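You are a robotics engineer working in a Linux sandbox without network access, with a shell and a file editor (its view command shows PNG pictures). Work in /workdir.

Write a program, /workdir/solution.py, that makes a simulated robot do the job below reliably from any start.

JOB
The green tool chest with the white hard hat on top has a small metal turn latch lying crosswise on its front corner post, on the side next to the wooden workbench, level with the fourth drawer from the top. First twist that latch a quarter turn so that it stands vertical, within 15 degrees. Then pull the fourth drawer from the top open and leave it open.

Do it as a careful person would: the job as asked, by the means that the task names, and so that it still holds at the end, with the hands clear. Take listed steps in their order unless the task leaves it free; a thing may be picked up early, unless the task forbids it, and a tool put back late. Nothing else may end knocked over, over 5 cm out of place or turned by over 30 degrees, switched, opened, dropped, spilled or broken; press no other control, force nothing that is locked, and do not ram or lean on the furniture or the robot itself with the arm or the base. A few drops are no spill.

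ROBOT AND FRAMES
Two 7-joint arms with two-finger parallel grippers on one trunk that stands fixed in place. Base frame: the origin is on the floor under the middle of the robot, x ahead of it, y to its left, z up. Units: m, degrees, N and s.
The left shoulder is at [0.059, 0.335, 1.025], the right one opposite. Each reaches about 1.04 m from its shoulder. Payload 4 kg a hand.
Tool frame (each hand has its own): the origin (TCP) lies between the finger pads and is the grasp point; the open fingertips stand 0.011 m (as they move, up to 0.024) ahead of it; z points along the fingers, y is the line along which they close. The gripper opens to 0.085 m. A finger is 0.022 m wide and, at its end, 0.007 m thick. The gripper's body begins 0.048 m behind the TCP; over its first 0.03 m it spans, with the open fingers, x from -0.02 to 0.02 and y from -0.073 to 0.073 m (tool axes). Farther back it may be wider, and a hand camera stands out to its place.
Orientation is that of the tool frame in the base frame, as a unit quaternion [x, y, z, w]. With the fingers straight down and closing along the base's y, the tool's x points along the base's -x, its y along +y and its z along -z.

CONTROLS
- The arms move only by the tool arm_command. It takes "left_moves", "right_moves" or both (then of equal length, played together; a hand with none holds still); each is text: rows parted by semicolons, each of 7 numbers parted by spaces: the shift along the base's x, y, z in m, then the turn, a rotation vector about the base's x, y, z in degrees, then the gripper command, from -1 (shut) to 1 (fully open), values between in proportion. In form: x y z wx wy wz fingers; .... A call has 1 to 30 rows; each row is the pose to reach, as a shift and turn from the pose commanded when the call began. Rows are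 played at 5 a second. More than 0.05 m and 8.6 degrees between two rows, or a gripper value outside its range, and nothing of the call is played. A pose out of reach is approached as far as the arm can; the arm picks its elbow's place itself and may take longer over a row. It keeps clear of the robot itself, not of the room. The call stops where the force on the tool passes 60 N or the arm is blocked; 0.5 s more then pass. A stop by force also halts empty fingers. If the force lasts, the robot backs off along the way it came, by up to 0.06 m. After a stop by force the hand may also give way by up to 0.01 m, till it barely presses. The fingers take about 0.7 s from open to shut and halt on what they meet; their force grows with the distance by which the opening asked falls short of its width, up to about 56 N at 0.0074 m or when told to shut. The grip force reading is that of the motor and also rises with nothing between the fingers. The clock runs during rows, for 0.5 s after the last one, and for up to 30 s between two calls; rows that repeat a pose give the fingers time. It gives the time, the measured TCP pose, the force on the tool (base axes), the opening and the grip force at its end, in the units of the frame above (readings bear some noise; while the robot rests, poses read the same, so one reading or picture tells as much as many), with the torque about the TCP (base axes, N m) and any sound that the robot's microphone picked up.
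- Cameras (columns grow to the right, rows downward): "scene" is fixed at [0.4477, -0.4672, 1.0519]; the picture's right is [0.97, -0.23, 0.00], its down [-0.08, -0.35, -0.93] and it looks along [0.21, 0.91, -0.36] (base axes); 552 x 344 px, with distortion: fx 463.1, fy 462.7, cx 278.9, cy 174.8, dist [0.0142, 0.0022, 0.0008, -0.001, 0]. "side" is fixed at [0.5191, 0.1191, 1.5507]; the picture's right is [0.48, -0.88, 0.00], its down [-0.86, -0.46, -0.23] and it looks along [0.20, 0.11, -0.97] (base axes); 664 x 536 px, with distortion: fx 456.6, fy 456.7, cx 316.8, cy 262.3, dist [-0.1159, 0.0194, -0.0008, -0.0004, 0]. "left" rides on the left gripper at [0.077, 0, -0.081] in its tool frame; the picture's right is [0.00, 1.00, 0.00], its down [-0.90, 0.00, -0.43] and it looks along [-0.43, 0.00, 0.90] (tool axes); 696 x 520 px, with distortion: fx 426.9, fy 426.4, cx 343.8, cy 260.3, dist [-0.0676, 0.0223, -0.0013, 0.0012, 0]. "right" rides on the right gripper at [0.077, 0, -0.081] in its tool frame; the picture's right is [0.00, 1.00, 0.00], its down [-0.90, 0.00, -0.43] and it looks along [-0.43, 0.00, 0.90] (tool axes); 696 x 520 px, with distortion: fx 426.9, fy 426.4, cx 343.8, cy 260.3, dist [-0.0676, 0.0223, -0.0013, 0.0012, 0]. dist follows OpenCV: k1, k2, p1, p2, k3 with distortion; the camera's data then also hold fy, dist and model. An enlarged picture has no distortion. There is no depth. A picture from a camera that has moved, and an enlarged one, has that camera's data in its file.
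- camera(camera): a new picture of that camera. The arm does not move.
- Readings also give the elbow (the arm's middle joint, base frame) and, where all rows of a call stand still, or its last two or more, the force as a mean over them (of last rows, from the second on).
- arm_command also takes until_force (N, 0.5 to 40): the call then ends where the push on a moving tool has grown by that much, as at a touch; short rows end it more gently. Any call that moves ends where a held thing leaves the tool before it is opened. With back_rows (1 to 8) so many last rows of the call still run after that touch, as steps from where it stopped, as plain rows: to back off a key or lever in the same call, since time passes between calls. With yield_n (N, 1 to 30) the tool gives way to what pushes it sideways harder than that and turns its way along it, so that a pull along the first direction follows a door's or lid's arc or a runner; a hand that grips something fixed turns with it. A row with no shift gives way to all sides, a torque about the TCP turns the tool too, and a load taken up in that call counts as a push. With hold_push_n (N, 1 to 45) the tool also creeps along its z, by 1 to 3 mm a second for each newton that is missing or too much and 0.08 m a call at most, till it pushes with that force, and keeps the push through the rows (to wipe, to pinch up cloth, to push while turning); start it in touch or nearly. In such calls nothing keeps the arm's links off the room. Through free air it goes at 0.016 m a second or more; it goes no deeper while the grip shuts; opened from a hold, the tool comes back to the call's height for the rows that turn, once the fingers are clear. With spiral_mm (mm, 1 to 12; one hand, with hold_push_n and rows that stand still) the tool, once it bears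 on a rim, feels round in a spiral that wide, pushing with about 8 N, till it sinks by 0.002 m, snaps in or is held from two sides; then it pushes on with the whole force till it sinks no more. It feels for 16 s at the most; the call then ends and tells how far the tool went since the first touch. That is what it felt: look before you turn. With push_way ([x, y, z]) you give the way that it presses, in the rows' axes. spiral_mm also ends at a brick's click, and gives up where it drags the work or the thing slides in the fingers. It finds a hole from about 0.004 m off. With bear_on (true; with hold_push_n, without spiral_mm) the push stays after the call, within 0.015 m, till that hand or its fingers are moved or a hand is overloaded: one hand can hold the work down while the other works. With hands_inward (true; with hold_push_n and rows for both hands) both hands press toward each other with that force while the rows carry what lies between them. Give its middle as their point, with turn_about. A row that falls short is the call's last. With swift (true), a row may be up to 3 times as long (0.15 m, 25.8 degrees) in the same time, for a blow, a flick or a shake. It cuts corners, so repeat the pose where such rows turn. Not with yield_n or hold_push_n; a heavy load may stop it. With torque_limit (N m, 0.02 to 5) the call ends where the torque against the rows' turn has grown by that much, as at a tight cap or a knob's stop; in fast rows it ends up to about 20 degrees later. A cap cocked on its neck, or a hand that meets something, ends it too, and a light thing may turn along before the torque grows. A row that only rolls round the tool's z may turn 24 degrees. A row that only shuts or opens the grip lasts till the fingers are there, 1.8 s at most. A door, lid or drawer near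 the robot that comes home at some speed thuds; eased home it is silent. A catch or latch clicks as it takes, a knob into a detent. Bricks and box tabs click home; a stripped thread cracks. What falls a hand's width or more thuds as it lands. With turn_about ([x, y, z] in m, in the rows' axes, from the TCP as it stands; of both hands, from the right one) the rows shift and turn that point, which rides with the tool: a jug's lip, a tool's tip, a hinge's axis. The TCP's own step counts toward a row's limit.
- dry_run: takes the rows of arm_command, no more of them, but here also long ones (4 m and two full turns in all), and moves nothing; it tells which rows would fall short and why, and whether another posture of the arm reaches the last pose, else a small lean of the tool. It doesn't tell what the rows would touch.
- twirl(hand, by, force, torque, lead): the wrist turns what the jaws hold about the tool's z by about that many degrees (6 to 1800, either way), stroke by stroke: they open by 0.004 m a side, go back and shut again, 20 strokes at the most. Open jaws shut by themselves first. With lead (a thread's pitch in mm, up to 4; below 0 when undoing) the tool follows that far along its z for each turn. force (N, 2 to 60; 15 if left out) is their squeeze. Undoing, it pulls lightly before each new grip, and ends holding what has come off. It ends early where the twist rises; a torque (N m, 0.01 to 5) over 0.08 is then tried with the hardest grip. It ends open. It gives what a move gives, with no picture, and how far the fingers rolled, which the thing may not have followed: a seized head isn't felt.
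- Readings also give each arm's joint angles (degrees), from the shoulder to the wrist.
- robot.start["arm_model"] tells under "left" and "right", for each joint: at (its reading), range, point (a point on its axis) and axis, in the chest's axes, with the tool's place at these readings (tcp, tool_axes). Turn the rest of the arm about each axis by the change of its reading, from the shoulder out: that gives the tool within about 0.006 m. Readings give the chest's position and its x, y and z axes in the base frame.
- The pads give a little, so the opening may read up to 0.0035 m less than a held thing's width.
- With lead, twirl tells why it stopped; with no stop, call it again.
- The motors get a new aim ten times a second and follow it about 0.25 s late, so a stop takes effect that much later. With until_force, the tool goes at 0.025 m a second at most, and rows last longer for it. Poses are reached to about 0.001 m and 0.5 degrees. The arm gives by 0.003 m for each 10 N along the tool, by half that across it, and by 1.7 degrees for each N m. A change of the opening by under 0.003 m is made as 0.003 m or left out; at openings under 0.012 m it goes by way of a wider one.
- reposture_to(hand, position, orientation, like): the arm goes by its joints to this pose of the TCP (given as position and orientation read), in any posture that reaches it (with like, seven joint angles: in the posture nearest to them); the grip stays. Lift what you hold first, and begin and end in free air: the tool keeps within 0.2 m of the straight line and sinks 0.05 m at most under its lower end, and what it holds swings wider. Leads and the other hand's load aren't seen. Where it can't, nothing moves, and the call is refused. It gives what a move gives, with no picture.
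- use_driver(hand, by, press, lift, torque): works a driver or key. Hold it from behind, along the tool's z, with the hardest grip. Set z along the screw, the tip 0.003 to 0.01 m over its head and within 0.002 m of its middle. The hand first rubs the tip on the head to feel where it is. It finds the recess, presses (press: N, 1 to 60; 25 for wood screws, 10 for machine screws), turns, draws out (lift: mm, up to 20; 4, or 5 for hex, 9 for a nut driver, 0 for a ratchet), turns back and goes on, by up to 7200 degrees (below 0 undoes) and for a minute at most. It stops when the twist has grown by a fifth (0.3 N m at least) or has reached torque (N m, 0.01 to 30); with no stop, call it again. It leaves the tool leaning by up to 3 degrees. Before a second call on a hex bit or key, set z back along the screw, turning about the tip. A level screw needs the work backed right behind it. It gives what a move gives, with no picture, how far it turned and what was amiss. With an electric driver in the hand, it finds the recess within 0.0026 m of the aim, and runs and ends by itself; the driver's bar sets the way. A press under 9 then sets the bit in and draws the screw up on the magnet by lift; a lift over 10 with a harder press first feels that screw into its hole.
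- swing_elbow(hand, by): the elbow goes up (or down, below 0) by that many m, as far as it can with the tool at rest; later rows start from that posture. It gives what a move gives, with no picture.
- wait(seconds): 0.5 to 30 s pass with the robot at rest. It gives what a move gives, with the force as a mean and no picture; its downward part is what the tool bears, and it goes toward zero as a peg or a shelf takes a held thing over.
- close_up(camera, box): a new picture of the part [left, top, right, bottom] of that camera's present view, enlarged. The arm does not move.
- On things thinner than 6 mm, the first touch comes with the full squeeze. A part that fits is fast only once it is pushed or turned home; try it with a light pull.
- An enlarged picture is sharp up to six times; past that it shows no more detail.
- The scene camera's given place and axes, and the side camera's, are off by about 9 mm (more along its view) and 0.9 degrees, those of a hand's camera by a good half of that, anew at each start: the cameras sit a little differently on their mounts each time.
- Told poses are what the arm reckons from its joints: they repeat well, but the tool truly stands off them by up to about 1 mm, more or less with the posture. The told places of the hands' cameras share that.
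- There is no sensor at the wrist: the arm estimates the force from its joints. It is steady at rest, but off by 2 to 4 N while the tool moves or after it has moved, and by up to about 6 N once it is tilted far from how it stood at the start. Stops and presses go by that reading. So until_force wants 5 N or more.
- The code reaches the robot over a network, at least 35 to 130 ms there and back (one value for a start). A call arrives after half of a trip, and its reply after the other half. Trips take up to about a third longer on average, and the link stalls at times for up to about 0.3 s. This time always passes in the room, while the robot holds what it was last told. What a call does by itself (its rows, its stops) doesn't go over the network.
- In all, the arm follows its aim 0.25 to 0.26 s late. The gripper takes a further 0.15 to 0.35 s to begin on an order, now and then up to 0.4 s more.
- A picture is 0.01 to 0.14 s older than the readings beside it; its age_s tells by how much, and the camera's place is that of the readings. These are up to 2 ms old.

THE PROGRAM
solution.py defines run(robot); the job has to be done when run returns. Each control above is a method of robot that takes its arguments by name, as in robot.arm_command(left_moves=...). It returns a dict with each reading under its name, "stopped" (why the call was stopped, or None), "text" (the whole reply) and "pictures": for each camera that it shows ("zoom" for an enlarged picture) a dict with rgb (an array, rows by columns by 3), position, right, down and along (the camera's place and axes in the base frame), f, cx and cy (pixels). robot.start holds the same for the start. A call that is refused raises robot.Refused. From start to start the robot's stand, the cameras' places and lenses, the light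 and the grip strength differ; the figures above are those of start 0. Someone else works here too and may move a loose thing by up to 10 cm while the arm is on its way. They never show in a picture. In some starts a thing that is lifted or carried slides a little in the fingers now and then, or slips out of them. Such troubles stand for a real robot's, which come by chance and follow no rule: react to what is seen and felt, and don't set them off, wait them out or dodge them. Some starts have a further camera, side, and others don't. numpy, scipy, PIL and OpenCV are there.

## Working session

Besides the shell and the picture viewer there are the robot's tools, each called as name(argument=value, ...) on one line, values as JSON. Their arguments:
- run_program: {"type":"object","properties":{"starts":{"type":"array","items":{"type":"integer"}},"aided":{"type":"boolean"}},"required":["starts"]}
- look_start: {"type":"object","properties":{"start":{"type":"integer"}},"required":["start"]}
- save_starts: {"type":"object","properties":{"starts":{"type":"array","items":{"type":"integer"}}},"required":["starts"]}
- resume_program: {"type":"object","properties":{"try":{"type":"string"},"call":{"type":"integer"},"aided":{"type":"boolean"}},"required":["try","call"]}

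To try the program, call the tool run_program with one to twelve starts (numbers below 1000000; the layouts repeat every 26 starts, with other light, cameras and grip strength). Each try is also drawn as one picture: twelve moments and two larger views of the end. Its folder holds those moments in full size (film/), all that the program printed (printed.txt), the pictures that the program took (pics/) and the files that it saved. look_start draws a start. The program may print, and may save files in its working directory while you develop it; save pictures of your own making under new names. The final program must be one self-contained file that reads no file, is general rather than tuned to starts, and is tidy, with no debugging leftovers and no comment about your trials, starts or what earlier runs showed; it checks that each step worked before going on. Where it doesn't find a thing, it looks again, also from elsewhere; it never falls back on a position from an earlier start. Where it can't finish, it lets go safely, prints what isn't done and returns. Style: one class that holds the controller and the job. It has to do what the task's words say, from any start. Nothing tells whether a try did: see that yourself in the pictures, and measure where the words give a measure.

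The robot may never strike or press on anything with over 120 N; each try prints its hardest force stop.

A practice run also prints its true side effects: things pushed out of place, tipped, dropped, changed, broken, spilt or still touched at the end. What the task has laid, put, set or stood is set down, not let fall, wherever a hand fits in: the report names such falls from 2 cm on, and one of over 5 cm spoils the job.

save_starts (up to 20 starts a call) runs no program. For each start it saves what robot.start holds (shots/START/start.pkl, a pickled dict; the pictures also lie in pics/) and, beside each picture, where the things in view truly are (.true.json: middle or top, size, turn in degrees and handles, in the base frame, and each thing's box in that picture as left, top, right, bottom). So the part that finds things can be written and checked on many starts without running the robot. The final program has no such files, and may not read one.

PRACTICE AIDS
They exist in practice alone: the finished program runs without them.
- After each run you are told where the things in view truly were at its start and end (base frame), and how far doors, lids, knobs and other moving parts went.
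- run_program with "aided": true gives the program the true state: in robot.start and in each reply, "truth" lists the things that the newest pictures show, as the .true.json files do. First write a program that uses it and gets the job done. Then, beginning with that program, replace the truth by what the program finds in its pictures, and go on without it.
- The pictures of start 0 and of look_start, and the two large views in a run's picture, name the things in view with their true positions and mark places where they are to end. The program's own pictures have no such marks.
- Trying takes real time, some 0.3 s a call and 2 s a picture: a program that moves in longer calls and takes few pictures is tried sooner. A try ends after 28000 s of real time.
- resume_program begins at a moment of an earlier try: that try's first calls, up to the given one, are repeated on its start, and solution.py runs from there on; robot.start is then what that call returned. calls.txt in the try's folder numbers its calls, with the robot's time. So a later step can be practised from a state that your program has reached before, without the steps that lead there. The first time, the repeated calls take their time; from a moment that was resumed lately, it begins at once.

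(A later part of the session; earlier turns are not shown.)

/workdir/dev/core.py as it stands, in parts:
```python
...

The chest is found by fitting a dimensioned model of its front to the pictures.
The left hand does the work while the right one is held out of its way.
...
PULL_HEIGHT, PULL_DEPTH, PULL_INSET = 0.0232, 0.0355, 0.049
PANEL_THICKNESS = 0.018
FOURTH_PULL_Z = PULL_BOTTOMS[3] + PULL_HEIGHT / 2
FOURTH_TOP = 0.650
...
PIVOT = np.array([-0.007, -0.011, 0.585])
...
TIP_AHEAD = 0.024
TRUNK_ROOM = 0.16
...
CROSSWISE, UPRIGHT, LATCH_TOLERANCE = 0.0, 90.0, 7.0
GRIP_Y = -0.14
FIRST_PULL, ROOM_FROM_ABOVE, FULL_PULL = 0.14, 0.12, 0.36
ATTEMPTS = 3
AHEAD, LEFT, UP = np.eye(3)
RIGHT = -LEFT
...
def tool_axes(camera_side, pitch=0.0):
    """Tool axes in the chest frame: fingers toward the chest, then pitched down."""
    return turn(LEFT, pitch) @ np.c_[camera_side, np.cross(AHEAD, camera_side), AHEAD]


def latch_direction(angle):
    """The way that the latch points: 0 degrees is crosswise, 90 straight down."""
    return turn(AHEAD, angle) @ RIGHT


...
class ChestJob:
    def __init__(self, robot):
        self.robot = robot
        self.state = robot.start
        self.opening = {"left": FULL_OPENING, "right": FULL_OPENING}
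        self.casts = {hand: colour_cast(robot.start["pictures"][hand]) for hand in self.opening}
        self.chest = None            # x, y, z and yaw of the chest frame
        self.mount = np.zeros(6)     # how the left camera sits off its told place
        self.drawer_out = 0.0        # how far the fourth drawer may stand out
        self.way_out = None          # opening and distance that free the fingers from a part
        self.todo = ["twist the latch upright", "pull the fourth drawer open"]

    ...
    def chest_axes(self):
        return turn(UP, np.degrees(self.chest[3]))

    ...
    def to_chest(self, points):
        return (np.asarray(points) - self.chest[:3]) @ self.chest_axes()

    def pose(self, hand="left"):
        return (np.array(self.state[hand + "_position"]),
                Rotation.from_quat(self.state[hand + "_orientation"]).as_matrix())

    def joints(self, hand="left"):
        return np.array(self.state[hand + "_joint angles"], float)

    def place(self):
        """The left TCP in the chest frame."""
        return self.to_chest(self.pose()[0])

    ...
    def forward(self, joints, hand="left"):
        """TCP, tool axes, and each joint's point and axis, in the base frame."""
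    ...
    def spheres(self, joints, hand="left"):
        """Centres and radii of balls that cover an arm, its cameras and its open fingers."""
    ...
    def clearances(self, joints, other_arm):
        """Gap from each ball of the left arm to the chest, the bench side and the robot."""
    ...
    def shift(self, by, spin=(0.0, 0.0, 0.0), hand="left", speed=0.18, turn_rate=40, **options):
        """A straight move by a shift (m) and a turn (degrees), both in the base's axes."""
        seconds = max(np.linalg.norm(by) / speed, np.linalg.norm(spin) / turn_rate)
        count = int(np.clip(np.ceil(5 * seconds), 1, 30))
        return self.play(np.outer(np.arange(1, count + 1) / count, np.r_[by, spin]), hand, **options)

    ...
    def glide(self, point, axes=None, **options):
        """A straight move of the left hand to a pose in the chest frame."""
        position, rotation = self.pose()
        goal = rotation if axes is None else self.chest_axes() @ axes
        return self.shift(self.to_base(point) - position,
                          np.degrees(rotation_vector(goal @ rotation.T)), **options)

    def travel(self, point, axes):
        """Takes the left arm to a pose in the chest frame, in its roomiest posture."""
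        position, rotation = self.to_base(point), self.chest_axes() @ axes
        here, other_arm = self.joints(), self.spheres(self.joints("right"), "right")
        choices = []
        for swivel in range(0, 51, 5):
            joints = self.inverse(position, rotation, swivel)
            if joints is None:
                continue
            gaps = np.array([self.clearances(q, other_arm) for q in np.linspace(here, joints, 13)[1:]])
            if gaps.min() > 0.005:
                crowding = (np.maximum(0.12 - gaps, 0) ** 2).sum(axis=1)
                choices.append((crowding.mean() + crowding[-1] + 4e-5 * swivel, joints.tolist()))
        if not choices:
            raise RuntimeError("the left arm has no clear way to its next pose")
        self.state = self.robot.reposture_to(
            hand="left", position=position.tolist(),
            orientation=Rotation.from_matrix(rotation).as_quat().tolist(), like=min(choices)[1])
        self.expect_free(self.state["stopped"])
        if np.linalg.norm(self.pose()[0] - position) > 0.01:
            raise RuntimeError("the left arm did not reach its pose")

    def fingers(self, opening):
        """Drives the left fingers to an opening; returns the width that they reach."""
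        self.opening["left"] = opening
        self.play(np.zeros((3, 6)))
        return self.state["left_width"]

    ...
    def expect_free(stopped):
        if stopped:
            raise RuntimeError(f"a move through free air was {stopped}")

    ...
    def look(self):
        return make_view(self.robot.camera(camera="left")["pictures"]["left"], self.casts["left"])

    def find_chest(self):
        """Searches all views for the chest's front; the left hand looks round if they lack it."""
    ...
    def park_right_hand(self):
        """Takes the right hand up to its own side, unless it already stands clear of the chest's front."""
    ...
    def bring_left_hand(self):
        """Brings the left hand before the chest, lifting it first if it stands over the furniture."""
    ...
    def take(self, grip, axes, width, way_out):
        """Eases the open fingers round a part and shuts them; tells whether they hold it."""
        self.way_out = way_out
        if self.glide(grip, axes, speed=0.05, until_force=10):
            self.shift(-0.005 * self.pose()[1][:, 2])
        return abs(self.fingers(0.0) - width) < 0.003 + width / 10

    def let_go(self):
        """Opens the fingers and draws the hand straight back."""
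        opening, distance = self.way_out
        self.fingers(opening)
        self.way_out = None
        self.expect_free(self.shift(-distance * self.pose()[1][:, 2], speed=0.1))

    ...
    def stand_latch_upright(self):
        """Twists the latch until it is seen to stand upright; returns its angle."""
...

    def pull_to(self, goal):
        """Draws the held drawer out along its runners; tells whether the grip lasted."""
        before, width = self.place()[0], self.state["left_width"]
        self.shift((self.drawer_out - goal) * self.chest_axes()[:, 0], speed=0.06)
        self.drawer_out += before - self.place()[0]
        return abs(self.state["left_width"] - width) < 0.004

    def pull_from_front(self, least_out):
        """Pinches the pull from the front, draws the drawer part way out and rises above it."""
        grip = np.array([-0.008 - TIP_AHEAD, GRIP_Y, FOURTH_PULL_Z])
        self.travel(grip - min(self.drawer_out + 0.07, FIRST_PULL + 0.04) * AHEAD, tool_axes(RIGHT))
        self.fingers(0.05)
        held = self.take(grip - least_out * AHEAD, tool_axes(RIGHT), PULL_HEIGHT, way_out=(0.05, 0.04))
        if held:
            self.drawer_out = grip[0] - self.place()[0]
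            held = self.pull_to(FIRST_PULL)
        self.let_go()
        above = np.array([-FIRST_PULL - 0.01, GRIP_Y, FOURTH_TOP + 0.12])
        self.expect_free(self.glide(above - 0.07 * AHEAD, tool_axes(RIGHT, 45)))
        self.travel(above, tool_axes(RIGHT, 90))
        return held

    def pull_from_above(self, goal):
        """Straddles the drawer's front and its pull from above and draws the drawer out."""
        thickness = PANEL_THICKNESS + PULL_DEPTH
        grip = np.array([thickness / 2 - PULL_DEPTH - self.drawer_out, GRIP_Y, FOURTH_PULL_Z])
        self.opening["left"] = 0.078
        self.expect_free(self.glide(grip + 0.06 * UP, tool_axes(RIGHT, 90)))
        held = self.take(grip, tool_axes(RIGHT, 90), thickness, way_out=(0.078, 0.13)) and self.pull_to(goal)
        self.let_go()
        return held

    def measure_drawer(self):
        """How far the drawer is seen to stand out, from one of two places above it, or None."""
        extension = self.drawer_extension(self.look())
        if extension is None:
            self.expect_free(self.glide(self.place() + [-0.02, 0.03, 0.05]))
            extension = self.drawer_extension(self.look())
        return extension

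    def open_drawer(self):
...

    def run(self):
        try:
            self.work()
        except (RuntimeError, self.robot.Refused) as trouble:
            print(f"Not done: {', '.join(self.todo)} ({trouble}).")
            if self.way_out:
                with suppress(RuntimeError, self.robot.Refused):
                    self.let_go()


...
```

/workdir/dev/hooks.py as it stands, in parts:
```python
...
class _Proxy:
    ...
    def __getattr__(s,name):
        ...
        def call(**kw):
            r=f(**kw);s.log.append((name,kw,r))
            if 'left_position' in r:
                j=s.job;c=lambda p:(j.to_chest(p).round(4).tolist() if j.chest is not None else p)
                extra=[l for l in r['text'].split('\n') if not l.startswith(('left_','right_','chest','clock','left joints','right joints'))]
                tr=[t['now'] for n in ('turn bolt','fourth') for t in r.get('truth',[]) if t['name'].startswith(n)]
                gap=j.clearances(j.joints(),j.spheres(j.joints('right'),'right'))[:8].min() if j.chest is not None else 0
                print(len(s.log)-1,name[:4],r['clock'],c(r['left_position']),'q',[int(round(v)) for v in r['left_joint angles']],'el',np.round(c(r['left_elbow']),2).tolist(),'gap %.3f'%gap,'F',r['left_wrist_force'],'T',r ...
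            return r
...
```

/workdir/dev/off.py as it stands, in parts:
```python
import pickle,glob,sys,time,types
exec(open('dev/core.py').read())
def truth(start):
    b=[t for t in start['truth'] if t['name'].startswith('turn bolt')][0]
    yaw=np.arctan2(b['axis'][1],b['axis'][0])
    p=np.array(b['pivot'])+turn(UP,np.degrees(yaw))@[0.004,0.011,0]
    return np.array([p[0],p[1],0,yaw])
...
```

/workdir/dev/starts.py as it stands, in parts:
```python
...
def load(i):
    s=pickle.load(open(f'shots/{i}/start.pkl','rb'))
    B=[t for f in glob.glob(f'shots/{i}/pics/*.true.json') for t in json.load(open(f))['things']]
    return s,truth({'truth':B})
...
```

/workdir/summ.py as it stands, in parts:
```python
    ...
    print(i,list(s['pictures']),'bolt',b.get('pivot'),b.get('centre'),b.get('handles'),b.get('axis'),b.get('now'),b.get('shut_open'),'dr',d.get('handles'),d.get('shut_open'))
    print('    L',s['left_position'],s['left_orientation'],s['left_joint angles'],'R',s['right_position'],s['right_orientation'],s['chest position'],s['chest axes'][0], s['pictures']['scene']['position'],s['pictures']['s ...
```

```bash
cd /workdir; export OMP_NUM_THREADS=1 OPENBLAS_NUM_THREADS=1; cat > dev/q3.py <<'EOF'
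from off import *
for f in ['runs/007_start1/log.pkl','runs/007_start2/log.pkl','runs/007_start5/log.pkl']:
    L=[x for x in pickle.load(open(f,'rb')) if x[0]!='camera'];out=[]
    j=ChestJob(types.SimpleNamespace(start=L[0][2]));j.chest=truth(L[0][2]);j.drawer_out=0.14
    i=20;r=L[i][2];other=j.spheres(np.array(r['right_joint angles']),'right')
    print(f)
    for k in range(12,21):print('   ',L[k][0],np.round(L[k][2]['left_joint angles']).astype(int),(1000*j.to_chest(L[k][2]['left_position'])).round(),(1000*j.to_chest(L[k][2]['left_elbow'])).round())
    for q in np.linspace(L[i-1][2]['left_joint angles'],r['left_joint angles'],9):
        p,R,_,_=j.forward(q);g=j.clearances(q,other)
        print(np.round(q).astype(int),(1000*j.to_chest(p)).round(),(j.chest_axes().T@R[:,2]*100).round(),(1000*g).round().astype(int))
EOF
python dev/q3.py
```

```text
runs/007_start1/log.pkl
    reposture_to [ 27 114  49  78 -36 -74  44] [-102. -140.  636.] [-494. -356.  850.]
    arm_command [ 27 114  49  78 -36 -74  44] [-102. -140.  636.] [-494. -356.  850.]
    arm_command [ 21 113  52  63 -35 -64  49] [ -32. -140.  635.] [-477. -320.  854.]
    arm_command [ 21 114  52  62 -35 -64  50] [ -32. -140.  635.] [-478. -319.  852.]
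    arm_command [ 31 116  46  89 -40 -84  40] [-172. -140.  635.] [-513. -377.  835.]
    arm_command [ 31 116  46  89 -40 -84  40] [-172. -140.  635.] [-513. -377.  834.]
    arm_command [ 33 117  43  96 -42 -89  37] [-212. -140.  635.] [-524. -389.  828.]
    arm_command [ 36  78  72 117  44 -67   8] [-222. -139.  770.] [-499. -423. 1109.]
    reposture_to [-2 68  7 40 -6 71 97] [-151. -140.  770.] [-448. -169. 1179.]
[ 36  78  72 117  44 -67   8] [-222. -139.  770.] [ 71.  -0. -71.] [260 289 313 312 358 315 238 161 164 164 164 234 179 128 150  99]
[ 31  76  64 108  38 -50  19] [-169.  -89.  756.] [ 73.  15. -66.] [264 296 325 345 365 296 223 152 149 139 129 199 127  82  99  76]
[ 26  75  56  98  32 -33  30] [-131.  -47.  746.] [ 72.  29. -63.] [268 304 336 354 344 281 215 153 142 122 101 157  92  57  60  65]
[ 21  74  48  88  25 -15  41] [-109.  -16.  734.] [ 66.  42. -63.] [272 311 344 343 326 270 212 160 141 112  83 130  73  46  33  43]
[17 73 39 79 19  2 52] [-103.   -0.  721.] [ 54.  50. -67.] [276 308 325 336 310 260 211 170 145 110  72 106  60  39  19  37]
[12 72 31 69 13 19 63] [-109.   -6.  709.] [ 40.  51. -76.] [267 294 306 328 297 244 191 138 120  92  64  87  56  36  15  29]
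[ 7 71 23 60  6 37 74] [-121.  -35.  707.] [ 25.  42. -87.] [257 279 287 306 286 226 164 103  96  78  61  76  60  46  18  27]
[ 2 70 15 50  0 54 86] [-135.  -83.  724.] [ 11.  24. -96.] [247 266 270 286 274 212 143  75  77  69  61  71  69  76  25  44]
[-2 68  7 40 -6 71 97] [-150. -139.  769.] [   0.    0. -100.] [238 253 255 269 266 205 130  56  65  65  65  75  84 131  35  84]
runs/007_start2/log.pkl
    reposture_to [ 52 100   1  77  -7 -87  89] [-102. -140.  636.] [-428. -138.  951.]
    arm_command [ 52 100   1  77  -7 -87  89] [-102. -140.  636.] [-428. -138.  951.]
    arm_command [ 51 102   2  62  -7 -74  90] [ -32. -140.  635.] [-430. -134.  937.]
    arm_command [ 51 103   2  61  -7 -74  90] [ -32. -140.  635.] [-431. -134.  933.]
    arm_command [  52  102    1   88   -8 -100   88] [-171. -140.  636.] [-430. -142.  941.]
    arm_command [ 52 101   1  89  -8 -99  88] [-172. -140.  636.] [-430. -143.  946.]
    arm_command [  53  102    0   95   -8 -106   87] [-212. -140.  635.] [-432. -146.  937.]
    arm_command [ 42  52 -13 115 -20 -34 110] [-222. -140.  770.] [-512.  -75. 1287.]
    reposture_to [49 69  0 40  0 72 87] [-150. -140.  770.] [-448. -114. 1178.]
[ 42  52 -13 115 -20 -34 110] [-223. -140.  770.] [ 71.   0. -70.] [195 236 265 307 267 216 179 163 166 166 166 183 179 128 151  99]
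[ 43  54 -11 106 -17 -21 107] [-194. -161.  750.] [ 65.  -7. -76.] [192 231 258 297 260 212 177 162 170 175 145 195 156  98 116  72]
[ 44  56 -10  96 -15  -8 104] [-171. -176.  736.] [ 57. -12. -81.] [189 226 251 287 254 209 176 161 172 181 125 188 142  78  87  56]
[ 45  58  -8  87 -13   5 101] [-153. -185.  728.] [ 49. -16. -86.] [186 221 243 277 249 205 175 161 173 151 116 165 135  67  64  48]
[ 46  60  -6  77 -10  19  98] [-142. -187.  725.] [ 40. -17. -90.] [184 216 236 268 237 192 163 157 152 124  96 138 116  65  46  45]
[46 62 -5 68 -8 32 95] [-136. -182.  728.] [ 30. -16. -94.] [181 212 229 258 225 181 155 134 123 102  81 115 101  72  35  48]
[47 64 -3 58 -5 45 93] [-135. -171.  736.] [ 20. -12. -97.] [178 207 222 248 213 171 149 102  98  84  70  97  91  85  29  56]
[48 67 -1 49 -3 58 90] [-140. -156.  750.] [ 10.  -7. -99.] [176 203 216 236 203 163 145  76  79  72  65  84  86 105  29  70]
[49 69  0 40  0 72 87] [-150. -139.  770.] [   0.   -0. -100.] [174 199 210 224 193 156 130  55  65  65  64  75  85 132  34  84]
runs/007_start5/log.pkl
    reposture_to [ 45 100   1  86   0 -96  89] [-102. -140.  636.] [-376. -138.  948.]
    arm_command [ 45 100   1  86   0 -96  89] [-102. -140.  636.] [-377. -139.  948.]
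    arm_command [ 45 100   1  73   0 -84  89] [ -33. -140.  635.] [-377. -140.  948.]
    arm_command [ 45 101   1  72  -1 -84  89] [ -32. -140.  636.] [-377. -141.  945.]
    arm_command [  45  103    1   96    0 -109   89] [-171. -140.  636.] [-381. -139.  930.]
    arm_command [  45  103    1   96    0 -109   89] [-171. -140.  636.] [-381. -139.  930.]
    arm_command [  45  105    1  101    0 -116   89] [-212. -140.  635.] [-384. -139.  918.]
    arm_command [ 45  49   1 125   1 -39  89] [-222. -140.  770.] [-473. -140. 1301.]
    reposture_to [44 60  0 59  0 61 91] [-149. -140.  770.] [-424. -136. 1233.]
[ 45  49   1 125   1 -39  89] [-221. -139.  770.] [ 71.   1. -71.] [237 249 201 181 227 244 195 163 165 165 165 185 178 127 149  98]
[ 45  50   1 117   1 -27  89] [-200. -137.  748.] [ 64.   1. -77.] [234 251 204 185 233 240 193 163 165 164 146 197 150 101 121  71]
[ 45  52   1 109   1 -14  89] [-181. -136.  732.] [ 56.   1. -83.] [232 252 206 188 238 229 193 163 164 163 126 200 130  82  97  52]
[ 45  53   1 100   1  -2  89] [-166. -135.  723.] [ 47.   2. -88.] [229 254 209 192 241 218 194 165 164 161 115 171 119  70  76  43]
[45 55  1 92  1 11 90] [-155. -135.  720.] [ 39.   2. -92.] [227 257 212 196 241 208 191 168 162 135 108 144 118  67  59  40]
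[45 56  1 84  0 23 90] [-147. -136.  723.] [ 29.   1. -96.] [224 257 216 200 237 201 184 142 132 112  91 121 106  72  46  43]
[45 58  0 75  0 36 90] [-144. -137.  733.] [ 20.   1. -98.] [222 253 219 205 231 196 167 109 106  92  78 102  95  85  37  53]
[45 59  0 67  0 48 90] [-144. -138.  749.] [ 10.   0. -99.] [219 249 223 210 226 193 144  80  83  76  69  86  87 105  33  69]
[44 60  0 59  0 61 91] [-149. -140.  770.] [   0.   -0. -100.] [217 245 227 215 222 192 123  54  64  64  64  74  83 131  33  83]
```

```bash
cd /workdir; export OMP_NUM_THREADS=1 OPENBLAS_NUM_THREADS=1
python - <<'EOF'
s=open('dev/core.py').read()
old=s[s.index("        self.state = self.robot.reposture_to(\n"):s.index("    def fingers(self")]
new='''        self.reposture(position, rotation, np.array(min(choices)[1]))
        if np.linalg.norm(self.pose()[0] - position) > 0.01:
            raise RuntimeError("the left arm did not reach its pose")

    def reposture(self, position, rotation, joints, splits=2):
        """Goes by the joints to a pose in the base frame, in two legs if the whole way is refused."""
        try:
            self.state = self.robot.reposture_to(
                hand="left", position=position.tolist(),
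                orientation=Rotation.from_matrix(rotation).as_quat().tolist(), like=joints.tolist())
        except self.robot.Refused:
            if not splits:
                raise
            halfway = (self.joints() + joints) / 2
            self.reposture(*self.forward(halfway)[:2], halfway, splits - 1)
            self.reposture(position, rotation, joints, splits - 1)
        self.expect_free(self.state["stopped"])

'''
s=s.replace(old,new)
s=s.replace('''        self.travel(above, tool_axes(RIGHT, 90))
''','''        self.travel(above + [-0.04, 0, 0.08], tool_axes(RIGHT, 90))
        self.expect_free(self.glide(above))
''')
open('dev/core.py','w').write(s)
EOF
cat > dev/q4.py <<'EOF'
from off import *
class J(ChestJob):
    def reposture(s,p,R,q,splits=2):
        other=s.spheres(s.joints('right'),'right');Q=np.linspace(s.joints(),q,41)
        P=np.array([s.forward(x)[0] for x in Q]);d=P[-1]-P[0];t=np.clip((P-P[0])@d/(d@d),0,1)
        print('   ',np.round(s.joints()).astype(int),'->',np.round(q).astype(int),'sink %3.0f off %3.0f gap %3.0f'%(1000*(min(P[0,2],P[-1,2])-P[:,2].min()),1000*np.linalg.norm(P-P[0]-t[:,None]*d,axis=1).max(),1000*min(s.clearances(x,other).min() for x in Q[1:])))
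        s.state=dict(s.state,**{'left_joint angles':q,'left_position':p,'left_orientation':Rotation.from_matrix(R).as_quat()})
def T(j,*a):
    try:j.travel(*a)
    except RuntimeError as e:print('   ',e)
for f in ['runs/007_start1/log.pkl','runs/007_start2/log.pkl','runs/007_start5/log.pkl']:
    L=[x for x in pickle.load(open(f,'rb')) if x[0]!='camera'];print(f)
    j=J(types.SimpleNamespace(start=L[0][2]));j.chest=truth(L[0][2]);j.drawer_out=0.14
    j.state=L[19][2];T(j,[-0.19,GRIP_Y,0.85],tool_axes(RIGHT,90))
    print('  retry from above to front')
    for out in (0,0.05,0.10,0.14):
        j.state=L[20][2];j.drawer_out=out
        T(j,np.array([-0.032,GRIP_Y,FOURTH_PULL_Z])-min(out+0.07,FIRST_PULL+0.04)*AHEAD,tool_axes(RIGHT))
    print('  resurvey');j.drawer_out=0
    for k in (5,11):
      for ang in (0,45,90):
        j.state=L[k][2];back=0.02
        T(j,[-0.22 - back, -0.13, 0.74 + back], tool_axes(UP, 30));T(j,[-0.12 - back, -0.04, PIVOT[2]], tool_axes(UP))
        along = latch_direction(ang);T(j,PIVOT + 0.008 * along - (0.105 + back) * AHEAD, tool_axes(along))
EOF
python dev/q4.py
```

```text
runs/007_start1/log.pkl
    [ 36  78  72 117  44 -67   8] -> [-5 57  0 51  0 72 95] sink  29 off 167 gap  43
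  retry from above to front
    the left arm has no clear way to its next pose
    the left arm has no clear way to its next pose
    the left arm has no clear way to its next pose
    the left arm has no clear way to its next pose
  resurvey
    [ -1 113  35  63 -12 -84  59] -> [ 26  76  50 126  16 -78 -50] sink   0 off  40 gap  35
    [ 26  76  50 126  16 -78 -50] -> [ -4 110  25  70  -5 -90 -23] sink   0 off  41 gap  35
    [ -4 110  25  70  -5 -90 -23] -> [  0 113  35  68 -13 -87  58] sink   2 off   2 gap  32
    [ -1 113  35  63 -12 -84  59] -> [ 26  76  50 126  16 -78 -50] sink   0 off  40 gap  35
    [ 26  76  50 126  16 -78 -50] -> [ -4 110  25  70  -5 -90 -23] sink   0 off  41 gap  35
    [ -4 110  25  70  -5 -90 -23] -> [ -1 114  35  66 -13 -87 103] sink   0 off   2 gap  26
    [ -1 113  35  63 -12 -84  59] -> [ 26  76  50 126  16 -78 -50] sink   0 off  40 gap  35
    [ 26  76  50 126  16 -78 -50] -> [ -4 110  25  70  -5 -90 -23] sink   0 off  41 gap  35
    [ -4 110  25  70  -5 -90 -23] -> [ -2 114  35  65 -12 -87 148] sink   0 off   1 gap   6
    [  6 121  53  61 -29 -78 137] -> [ 26  76  50 126  16 -78 -50] sink   0 off  63 gap   7
    [ 26  76  50 126  16 -78 -50] -> [ -4 110  25  70  -5 -90 -23] sink   0 off  41 gap  35
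    [ -4 110  25  70  -5 -90 -23] -> [  0 113  35  68 -13 -87  58] sink   2 off   2 gap  32
    [  6 121  53  61 -29 -78 137] -> [ 26  76  50 126  16 -78 -50] sink   0 off  63 gap   7
    [ 26  76  50 126  16 -78 -50] -> [ -4 110  25  70  -5 -90 -23] sink   0 off  41 gap  35
    [ -4 110  25  70  -5 -90 -23] -> [ -1 114  35  66 -13 -87 103] sink   0 off   2 gap  26
    [  6 121  53  61 -29 -78 137] -> [ 26  76  50 126  16 -78 -50] sink   0 off  63 gap   7
    [ 26  76  50 126  16 -78 -50] -> [ -4 110  25  70  -5 -90 -23] sink   0 off  41 gap  35
    [ -4 110  25  70  -5 -90 -23] -> [ -2 114  35  65 -12 -87 148] sink   0 off   1 gap   6
runs/007_start2/log.pkl
    [ 42  52 -13 115 -20 -34 110] -> [49 57  0 51  0 72 86] sink  16 off  74 gap  62
  retry from above to front
    the left arm has no clear way to its next pose
    the left arm has no clear way to its next pose
    the left arm has no clear way to its next pose
    the left arm has no clear way to its next pose
  resurvey
    [ 52 110  26  69 -15 -84  67] -> [ 87  76  50 126   7 -67 -56] sink   0 off  53 gap  38
    [ 87  76  50 126   7 -67 -56] -> [ 52 109  20  75 -13 -90 -19] sink   0 off  56 gap  35
    [ 52 109  20  75 -13 -90 -19] -> [ 52 110  25  73 -15 -88  66] sink   0 off   0 gap  33
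    [ 52 110  26  69 -15 -84  67] -> [ 87  76  50 126   7 -67 -56] sink   0 off  53 gap  38
    [ 87  76  50 126   7 -67 -56] -> [ 52 109  20  75 -13 -90 -19] sink   0 off  56 gap  35
    [ 52 109  20  75 -13 -90 -19] -> [ 52 111  25  71 -15 -88 111] sink   0 off   0 gap  26
    [ 52 110  26  69 -15 -84  67] -> [ 87  76  50 126   7 -67 -56] sink   0 off  53 gap  38
    [ 87  76  50 126   7 -67 -56] -> [ 52 109  20  75 -13 -90 -19] sink   0 off  56 gap  35
    [ 52 109  20  75 -13 -90 -19] -> [ 51 112  25  71 -15 -88 157] sink   0 off   0 gap   6
    [ 64 119  47  67 -36 -76 141] -> [ 87  76  50 126   7 -67 -56] sink   0 off  62 gap  11
    [ 87  76  50 126   7 -67 -56] -> [ 52 109  20  75 -13 -90 -19] sink   0 off  56 gap  35
    [ 52 109  20  75 -13 -90 -19] -> [ 52 110  25  73 -15 -88  66] sink   0 off   0 gap  33
    [ 64 119  47  67 -36 -76 141] -> [ 87  76  50 126   7 -67 -56] sink   0 off  62 gap  11
    [ 87  76  50 126   7 -67 -56] -> [ 52 109  20  75 -13 -90 -19] sink   0 off  56 gap  35
    [ 52 109  20  75 -13 -90 -19] -> [ 52 111  25  71 -15 -88 111] sink   0 off   0 gap  26
    [ 64 119  47  67 -36 -76 141] -> [ 87  76  50 126   7 -67 -56] sink   0 off  62 gap  11
    [ 87  76  50 126   7 -67 -56] -> [ 52 109  20  75 -13 -90 -19] sink   0 off  56 gap  35
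    [ 52 109  20  75 -13 -90 -19] -> [ 51 112  25  71 -15 -88 157] sink   0 off   0 gap   6
runs/007_start5/log.pkl
    [ 45  49   1 125   1 -39  89] -> [45 49  0 67  0 64 90] sink  22 off  49 gap  67
  retry from above to front
    the left arm has no clear way to its next pose
    the left arm has no clear way to its next pose
    the left arm has no clear way to its next pose
    the left arm has no clear way to its next pose
  resurvey
    [ 50 113  31  75 -15 -93  60] -> [ 66  68  30 135   7 -80 -29] sink   0 off  42 gap  35
    [ 66  68  30 135   7 -80 -29] -> [  45  110   20   81   -7 -100  -20] sink   0 off  41 gap  35
    [  45  110   20   81   -7 -100  -20] -> [ 50 113  30  79 -16 -96  60] sink   2 off   3 gap  33
    [ 50 113  31  75 -15 -93  60] -> [ 66  68  30 135   7 -80 -29] sink   0 off  42 gap  35
    [ 66  68  30 135   7 -80 -29] -> [  45  110   20   81   -7 -100  -20] sink   0 off  41 gap  35
    [  45  110   20   81   -7 -100  -20] -> [ 49 114  30  78 -16 -96 105] sink   0 off   2 gap  26
    [ 50 113  31  75 -15 -93  60] -> [ 66  68  30 135   7 -80 -29] sink   0 off  42 gap  35
    [ 66  68  30 135   7 -80 -29] -> [  45  110   20   81   -7 -100  -20] sink   0 off  41 gap  35
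    [  45  110   20   81   -7 -100  -20] -> [ 48 114  30  77 -15 -96 150] sink   0 off   2 gap   6
    [ 59 120  45  74 -30 -86 138] -> [ 69  70  35 135   8 -80 -35] sink   0 off  55 gap   7
    [ 69  70  35 135   8 -80 -35] -> [  45  110   20   81   -7 -100  -20] sink   0 off  41 gap  35
    [  45  110   20   81   -7 -100  -20] -> [ 50 113  30  79 -16 -96  60] sink   2 off   3 gap  33
    [ 59 120  45  74 -30 -86 138] -> [ 69  70  35 135   8 -80 -35] sink   0 off  55 gap   7
    [ 69  70  35 135   8 -80 -35] -> [  45  110   20   81   -7 -100  -20] sink   0 off  41 gap  35
    [  45  110   20   81   -7 -100  -20] -> [ 49 114  30  78 -16 -96 105] sink   0 off   2 gap  26
    [ 59 120  45  74 -30 -86 138] -> [ 69  70  35 135   8 -80 -35] sink   0 off  55 gap   7
    [ 69  70  35 135   8 -80 -35] -> [  45  110   20   81   -7 -100  -20] sink   0 off  41 gap  35
    [  45  110   20   81   -7 -100  -20] -> [ 48 114  30  77 -15 -96 150] sink   0 off   2 gap   6
```

```bash
cd /workdir; export OMP_NUM_THREADS=1 OPENBLAS_NUM_THREADS=1
cat > dev/q5.py <<'EOF'
exec(open('dev/q4.py').read().split("for f in")[0])
for f in ['runs/007_start1/log.pkl','runs/007_start2/log.pkl','runs/007_start5/log.pkl']:
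    L=[x for x in pickle.load(open(f,'rb')) if x[0]!='camera'];print(f)
    j=J(types.SimpleNamespace(start=L[0][2]));j.chest=truth(L[0][2])
    for out in (0,0.14):
        j.state=L[20][2];j.drawer_out=out;print('  out',out)
        T(j,[-0.26,GRIP_Y,0.80],tool_axes(RIGHT,45))
        T(j,np.array([-0.032,GRIP_Y,FOURTH_PULL_Z])-min(out+0.07,FIRST_PULL+0.04)*AHEAD,tool_axes(RIGHT))
    print('  forward by travel only')
    j.state=L[18][2];j.drawer_out=0.14
    T(j,[-0.26,GRIP_Y,0.80],tool_axes(RIGHT,45));T(j,[-0.19,GRIP_Y,0.85],tool_axes(RIGHT,90))
EOF
python dev/q5.py
```

```text
runs/007_start1/log.pkl
  out 0
    [-2 68  7 40 -6 71 97] -> [ -8  44   0 123  11 -32  87] sink  31 off  60 gap  33
    [ -8  44   0 123  11 -32  87] -> [ 24 112  45  78 -33 -77  48] sink   0 off 105 gap  35
  out 0.14
    [-2 68  7 40 -6 71 97] -> [ -8  44   0 123  11 -32  87] sink  31 off  60 gap  33
    the left arm has no clear way to its next pose
  forward by travel only
    the left arm has no clear way to its next pose
    the left arm has no clear way to its next pose
runs/007_start2/log.pkl
  out 0
    [49 69  0 40  0 72 87] -> [ 52  44   0 123  -9 -32  93] sink  32 off  43 gap  32
    [ 52  44   0 123  -9 -32  93] -> [ 51 100   0  77  -6 -87  90] sink   0 off  53 gap  23
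  out 0.14
    [49 69  0 40  0 72 87] -> [ 52  44   0 123  -9 -32  93] sink  32 off  43 gap  32
    the left arm has no clear way to its next pose
  forward by travel only
    the left arm has no clear way to its next pose
    the left arm has no clear way to its next pose
runs/007_start5/log.pkl
  out 0
    [44 60  0 59  0 61 91] -> [ 44  43   0 133   1 -41  90] sink  36 off  40 gap  34
    [ 44  43   0 133   1 -41  90] -> [ 44 101   0  86   1 -96  90] sink   0 off  55 gap  21
  out 0.14
    [44 60  0 59  0 61 91] -> [ 44  43   0 133   1 -41  90] sink  36 off  40 gap  34
    the left arm has no clear way to its next pose
  forward by travel only
    the left arm has no clear way to its next pose
    the left arm has no clear way to its next pose
```

```bash
cd /workdir; export OMP_NUM_THREADS=1 OPENBLAS_NUM_THREADS=1
python - <<'EOF'
s=open('dev/core.py').read()
old=s[s.index("    def pull_to(self, goal):"):s.index("    def run(self):")]
new='''    def pull_to(self, goal):
        """Draws the held drawer out along its runners; tells whether the grip lasted."""
        before, width = self.place()[0], self.state["left_width"]
        self.shift((self.drawer_out - goal) * self.chest_axes()[:, 0], speed=0.06)
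        held = abs(self.state["left_width"] - width) < 0.004
        if held:
            self.drawer_out += before - self.place()[0]
        return held

    def pull_from_front(self):
        """Pinches the pull from the front and draws the drawer part way out."""
        grip = np.array([-0.008 - TIP_AHEAD, GRIP_Y, FOURTH_PULL_Z])
        self.travel(grip - 0.07 * AHEAD, tool_axes(RIGHT))
        self.fingers(0.05)
        for _ in range(ATTEMPTS):
            held = self.take(grip, tool_axes(RIGHT), PULL_HEIGHT, way_out=(0.05, 0.04))
            if held:
                self.drawer_out = grip[0] - self.place()[0]
                held = self.pull_to(FIRST_PULL)
            self.let_go()
            if held:
                return
        raise RuntimeError("the drawer's pull could not be held")

    def rise_above_drawer(self):
        """Takes the hand up from the pull until it points down at the drawer's front."""
        above = np.array([-FIRST_PULL - 0.01, GRIP_Y, FOURTH_TOP + 0.12])
        self.expect_free(self.glide(above - 0.07 * AHEAD, tool_axes(RIGHT, 45)))
        self.travel(above + [-0.04, 0, 0.08], tool_axes(RIGHT, 90))
        self.expect_free(self.glide(above))

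    def pull_from_above(self, goal):
        """Straddles the drawer's front and its pull from above and draws the drawer out."""
        thickness = PANEL_THICKNESS + PULL_DEPTH
        grip = np.array([thickness / 2 - PULL_DEPTH - self.drawer_out, GRIP_Y, FOURTH_PULL_Z])
        self.opening["left"] = 0.078
        self.expect_free(self.glide(grip + 0.06 * UP, tool_axes(RIGHT, 90)))
        if self.take(grip, tool_axes(RIGHT, 90), thickness, way_out=(0.078, 0.13)):
            self.pull_to(goal)
        self.let_go()

    def measure_drawer(self):
        """Looks how far the drawer stands out; if it shows from neither place, the hand's travel counts."""
        extension = self.drawer_extension(self.look())
        if extension is None:
            self.expect_free(self.glide(self.place() + [-0.02, 0.03, 0.05]))
            extension = self.drawer_extension(self.look())
        if extension is not None:
            self.drawer_out = extension

    def open_drawer(self):
        """Starts the drawer from the front and finishes from above, where the arm has more room."""
        goal = min(FULL_PULL, -self.to_chest(np.zeros(3))[0] - PULL_DEPTH - TRUNK_ROOM)
        self.pull_from_front()
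        self.rise_above_drawer()
        self.measure_drawer()
        for _ in range(ATTEMPTS):
            if self.drawer_out < ROOM_FROM_ABOVE:
                break
            self.pull_from_above(goal)
            self.measure_drawer()
            if self.drawer_out > goal - 0.025:
                return
        raise RuntimeError(f"the drawer came out by only {self.drawer_out:.2f} m")

    def work(self):
        self.find_chest()
        self.park_right_hand()
        self.bring_left_hand()
        angle = self.stand_latch_upright()
        self.todo.pop(0)
        self.open_drawer()
        print(f"Done: the latch is turned by {angle:.0f} degrees and the drawer is {self.drawer_out:.2f} m out.")

'''
s=s.replace(old,new)
s=s.replace("self.drawer_out = 0.0        # how far the fourth drawer may stand out","self.drawer_out = 0.0        # how far the fourth drawer stands out")
open('dev/core.py','w').write(s)
EOF
cat > dev/fault.py <<'EOF'

# ---------------- fault injection (development only)
class _Proxy:
    def __init__(s,robot):
        s._r=robot;s.start=robot.start;s.Refused=robot.Refused;s.job=None;s.n=0;s.refuse=0;s.out=open('trace.txt','w')
    def __getattr__(s,name):
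        f=getattr(s._r,name)
        def call(**kw):
            if name=='reposture_to' and s.refuse:
                s.refuse-=1;print('  (pretend refusal)',file=s.out,flush=True);return s._r.reposture_to(**dict(kw,position=[3,0,1]))
            try:r=f(**kw)
            except s.Refused as e:print('  REFUSED',name,e,file=s.out,flush=True);raise
            s.n+=1
            if 'left_position' in r:
                j=s.job;c=lambda p:(j.to_chest(p).round(3).tolist() if j.chest is not None else p)
                tr=[t['now'] for n in ('turn bolt','fourth') for t in r.get('truth',[]) if t['name'].startswith(n)]
                print(s.n,name[:4],r['clock'],c(r['left_position']),'q',[int(round(v)) for v in r['left_joint angles']],'F',r['left_wrist_force'],'w',r['left_width'],tr,r['stopped'] or '',file=s.out,flush=True)
            return r
        return call
class _Job(ChestJob):
    count={}
    def first(s,k):
        s.count[k]=s.count.get(k,0)+1;return s.count[k]==1
    def search_room(s,views):
        if s.first('room'):return False
        if len(views)<len(s.robot.start['pictures'])+3:return False
        return super().search_room(views[-3:])
    def twist_latch(s,angle):
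        global UPRIGHT
        if s.first('twist'):UPRIGHT=50.0
        super().twist_latch(angle);UPRIGHT=90.0
    def pull_to(s,goal):
        if s.first(goal):
            s.shift(-0.06*s.chest_axes()[:,0],speed=0.06);return False
        return super().pull_to(goal)
    def rise_above_drawer(s):
        s.robot.refuse=1;super().rise_above_drawer()
    def drawer_extension(s,v):
        e=super().drawer_extension(v);print('  seen',e,file=s.robot.out,flush=True)
        return None if s.first('ext') else e
def run(robot):
    _Job.count={};p=_Proxy(robot);job=_Job(p);p.job=job;job.run()
EOF
cat dev/core.py dev/fault.py > solution.py
```

```text
(no output)
```

run_program(starts=[1,2,308], aided=true)

```text
start 1: the program ran to its end; ended at 22 s after 11 calls; force stops 0; side effects: none; picture: runs/018_start1/film.png
truly, at the start (base frame, m): turn bolt of the tool chest middle [0.884, 0.495, 0.585], turned to 0.0 degrees (shut 0.0, open 90.0); fourth tool chest drawer middle [1.026, 0.18, 0.592], slid to 0.0 (shut 0.0, open 0.375); new nine-volt battery middle [0.52, 0.72, 0.888], turned 180.0 degrees; laser measure middle [0.32, 0.76, 0.894], turned -90.0 degrees; smoke alarm test button middle [0.622, 0.74, 0.92], slid to -0.0 (shut 0.0, open 0.003); smoke alarm middle [0.65, 0.74, 0.898], turned 0.0 degrees; old nine-volt battery middle [0.678, 0.74, 0.91], turned 0.0 degrees; battery pack b middle [0.5, 0.92, 0.906], turned 180.0 degrees
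truly, at the end (base frame, m): turn bolt of the tool chest middle [0.884, 0.495, 0.585], turned to 0.0 degrees (shut 0.0, open 90.0); fourth tool chest drawer middle [1.026, 0.18, 0.592], slid to 0.0 (shut 0.0, open 0.375); new nine-volt battery middle [0.52, 0.72, 0.888], turned 180.0 degrees; smoke alarm test button middle [0.622, 0.74, 0.92], slid to -0.0 (shut 0.0, open 0.003); smoke alarm middle [0.65, 0.74, 0.898], turned 0.0 degrees; old nine-volt battery middle [0.678, 0.74, 0.91], turned 0.0 degrees; top tool chest drawer middle [1.026, 0.18, 0.872], slid to 0.0 (shut 0.0, open 0.375)
truly, parts that move: turn bolt of the tool chest turns from 0 (shut) to 90 (open) degrees: 0 at the start, 0 to 0 on the way, 0 at the end; fourth tool chest drawer slides from 0 (shut) to 375 (open) mm: 0 at the start, 0 to 0 on the way, 0 at the end; smoke alarm test button slides from 0 (shut) to 3 (open) mm: -0 at the start, -0 to -0 on the way, -0 at the end; laser measure button slides from 0 (shut) to 3 (open) mm: -0 at the start, -0 to -0 on the way, -0 at the end; release key of battery pack b turns from 0 (shut) to 14 (open) degrees: -0 at the start, -0 to -0 on the way, -0 at the end; top tool chest drawer slides from 0 (shut) to 375 (open) mm: 0 at the start, 0 to 0 on the way, 0 at the end
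Not done: twist the latch upright, pull the fourth drawer open (the left arm has no clear way to its next pose).

start 2: the program ran to its end; ended at 145 s after 71 calls; force stops 0; side effects: none; picture: runs/018_start2/film.png
truly, at the start (base frame, m): turn bolt of the tool chest middle [0.693, -0.204, 0.585], turned to 0.0 degrees (shut 0.0, open 90.0); fourth tool chest drawer middle [0.57, -0.528, 0.592], slid to 0.0 (shut 0.0, open 0.375); top tool chest drawer middle [0.57, -0.528, 0.872], slid to 0.0 (shut 0.0, open 0.375); second tool chest drawer middle [0.57, -0.528, 0.779], slid to 0.0 (shut 0.0, open 0.375); third tool chest drawer middle [0.57, -0.528, 0.685], slid to 0.0 (shut 0.0, open 0.375); new nine-volt battery middle [0.594, 0.212, 0.888], turned 135.0 degrees; smoke alarm test button middle [0.68, 0.154, 0.92], slid to -0.0 (shut 0.0, open 0.003); smoke alarm middle [0.7, 0.134, 0.898], turned -45.0 degrees; caulking gun middle [0.518, -0.698, 0.983], turned 143.0 degrees; old nine-volt battery middle [0.72, 0.115, 0.91], turned -45.0 degrees; hard hat middle [0.735, -0.495, 1.03], turned -155.0 degrees; laser measure middle [0.481, 0.382, 0.894], turned -135.0 degrees
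truly, at the end (base frame, m): turn bolt of the tool chest middle [0.702, -0.195, 0.571], turned to 90.0 degrees (shut 0.0, open 90.0); fourth tool chest drawer middle [0.316, -0.274, 0.592], slid to 0.3589 (shut 0.0, open 0.375); new nine-volt battery middle [0.594, 0.212, 0.888], turned 135.0 degrees; top tool chest drawer middle [0.57, -0.528, 0.872], slid to 0.0 (shut 0.0, open 0.375); smoke alarm middle [0.7, 0.134, 0.898], turned -45.0 degrees; smoke alarm test button middle [0.68, 0.154, 0.92], slid to -0.0 (shut 0.0, open 0.003); old nine-volt battery middle [0.72, 0.115, 0.91], turned -45.0 degrees; second tool chest drawer middle [0.57, -0.528, 0.779], slid to 0.0 (shut 0.0, open 0.375); caulking gun middle [0.518, -0.698, 0.983], turned 143.0 degrees
truly, parts that move: turn bolt of the tool chest turns from 0 (shut) to 90 (open) degrees: 0 at the start, 0 to 90 on the way, 90 at the end; fourth tool chest drawer slides from 0 (shut) to 375 (open) mm: 0 at the start, 0 to 358.9 on the way, 358.9 at the end; top tool chest drawer slides from 0 (shut) to 375 (open) mm: 0 at the start, 0 to 0 on the way, 0 at the end; second tool chest drawer slides from 0 (shut) to 375 (open) mm: 0 at the start, 0 to 0 on the way, 0 at the end; third tool chest drawer slides from 0 (shut) to 375 (open) mm: 0 at the start, 0 to 0 on the way, 0 at the end; smoke alarm test button slides from 0 (shut) to 3 (open) mm: -0 at the start, -0 to -0 on the way, -0 at the end; fifth tool chest drawer slides from 0 (shut) to 375 (open) mm: 0 at the start, 0 to 0 on the way, 0 at the end
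Done: the latch is turned by 90 degrees and the drawer is 0.36 m out.

start 308: the program ran to its end; ended at 163 s after 77 calls; force stops 0; side effects: none; picture: runs/018_start308/film.png
truly, at the start (base frame, m): turn bolt of the tool chest middle [0.693, -0.134, 0.585], turned to 0.0 degrees (shut 0.0, open 90.0); fourth tool chest drawer middle [0.57, -0.457, 0.592], slid to 0.0 (shut 0.0, open 0.375); smoke alarm middle [0.7, 0.205, 0.898], turned -45.0 degrees; top tool chest drawer middle [0.57, -0.457, 0.872], slid to 0.0 (shut 0.0, open 0.375); second tool chest drawer middle [0.57, -0.457, 0.779], slid to 0.0 (shut 0.0, open 0.375); moisture meter middle [0.858, 0.08, 0.893], turned -133.0 degrees; third tool chest drawer middle [0.57, -0.457, 0.685], slid to 0.0 (shut 0.0, open 0.375); battery pack b middle [0.721, 0.438, 0.906], turned 135.0 degrees; laser measure middle [0.481, 0.453, 0.894], turned -135.0 degrees; laser measure button middle [0.496, 0.468, 0.912], slid to -0.0 (shut 0.0, open 0.003); caulking gun middle [0.518, -0.628, 0.983], turned 143.0 degrees; hard hat middle [0.735, -0.424, 1.03], turned -155.0 degrees
truly, at the end (base frame, m): turn bolt of the tool chest middle [0.702, -0.124, 0.571], turned to 90.0 degrees (shut 0.0, open 90.0); fourth tool chest drawer middle [0.317, -0.204, 0.592], slid to 0.3574 (shut 0.0, open 0.375); smoke alarm middle [0.7, 0.205, 0.898], turned -45.0 degrees; top tool chest drawer middle [0.57, -0.457, 0.872], slid to 0.0 (shut 0.0, open 0.375); caulking gun middle [0.518, -0.628, 0.983], turned 143.0 degrees; second tool chest drawer middle [0.57, -0.457, 0.779], slid to 0.0 (shut 0.0, open 0.375)
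truly, parts that move: turn bolt of the tool chest turns from 0 (shut) to 90 (open) degrees: 0 at the start, 0 to 90 on the way, 90 at the end; fourth tool chest drawer slides from 0 (shut) to 375 (open) mm: 0 at the start, 0 to 357.4 on the way, 357.4 at the end; top tool chest drawer slides from 0 (shut) to 375 (open) mm: 0 at the start, 0 to 0 on the way, 0 at the end; second tool chest drawer slides from 0 (shut) to 375 (open) mm: 0 at the start, 0 to 0 on the way, 0 at the end; third tool chest drawer slides from 0 (shut) to 375 (open) mm: 0 at the start, 0 to 0 on the way, 0 at the end; laser measure button slides from 0 (shut) to 3 (open) mm: -0 at the start, -0 to -0 on the way, -0 at the end; smoke alarm test button slides from 0 (shut) to 3 (open) mm: -0 at the start, -0 to -0 on the way, -0 at the end; moisture meter button slides from 0 (shut) to 3 (open) mm: -0 at the start, -0 to -0 on the way, -0 at the end
Done: the latch is turned by 89 degrees and the drawer is 0.36 m out.
```

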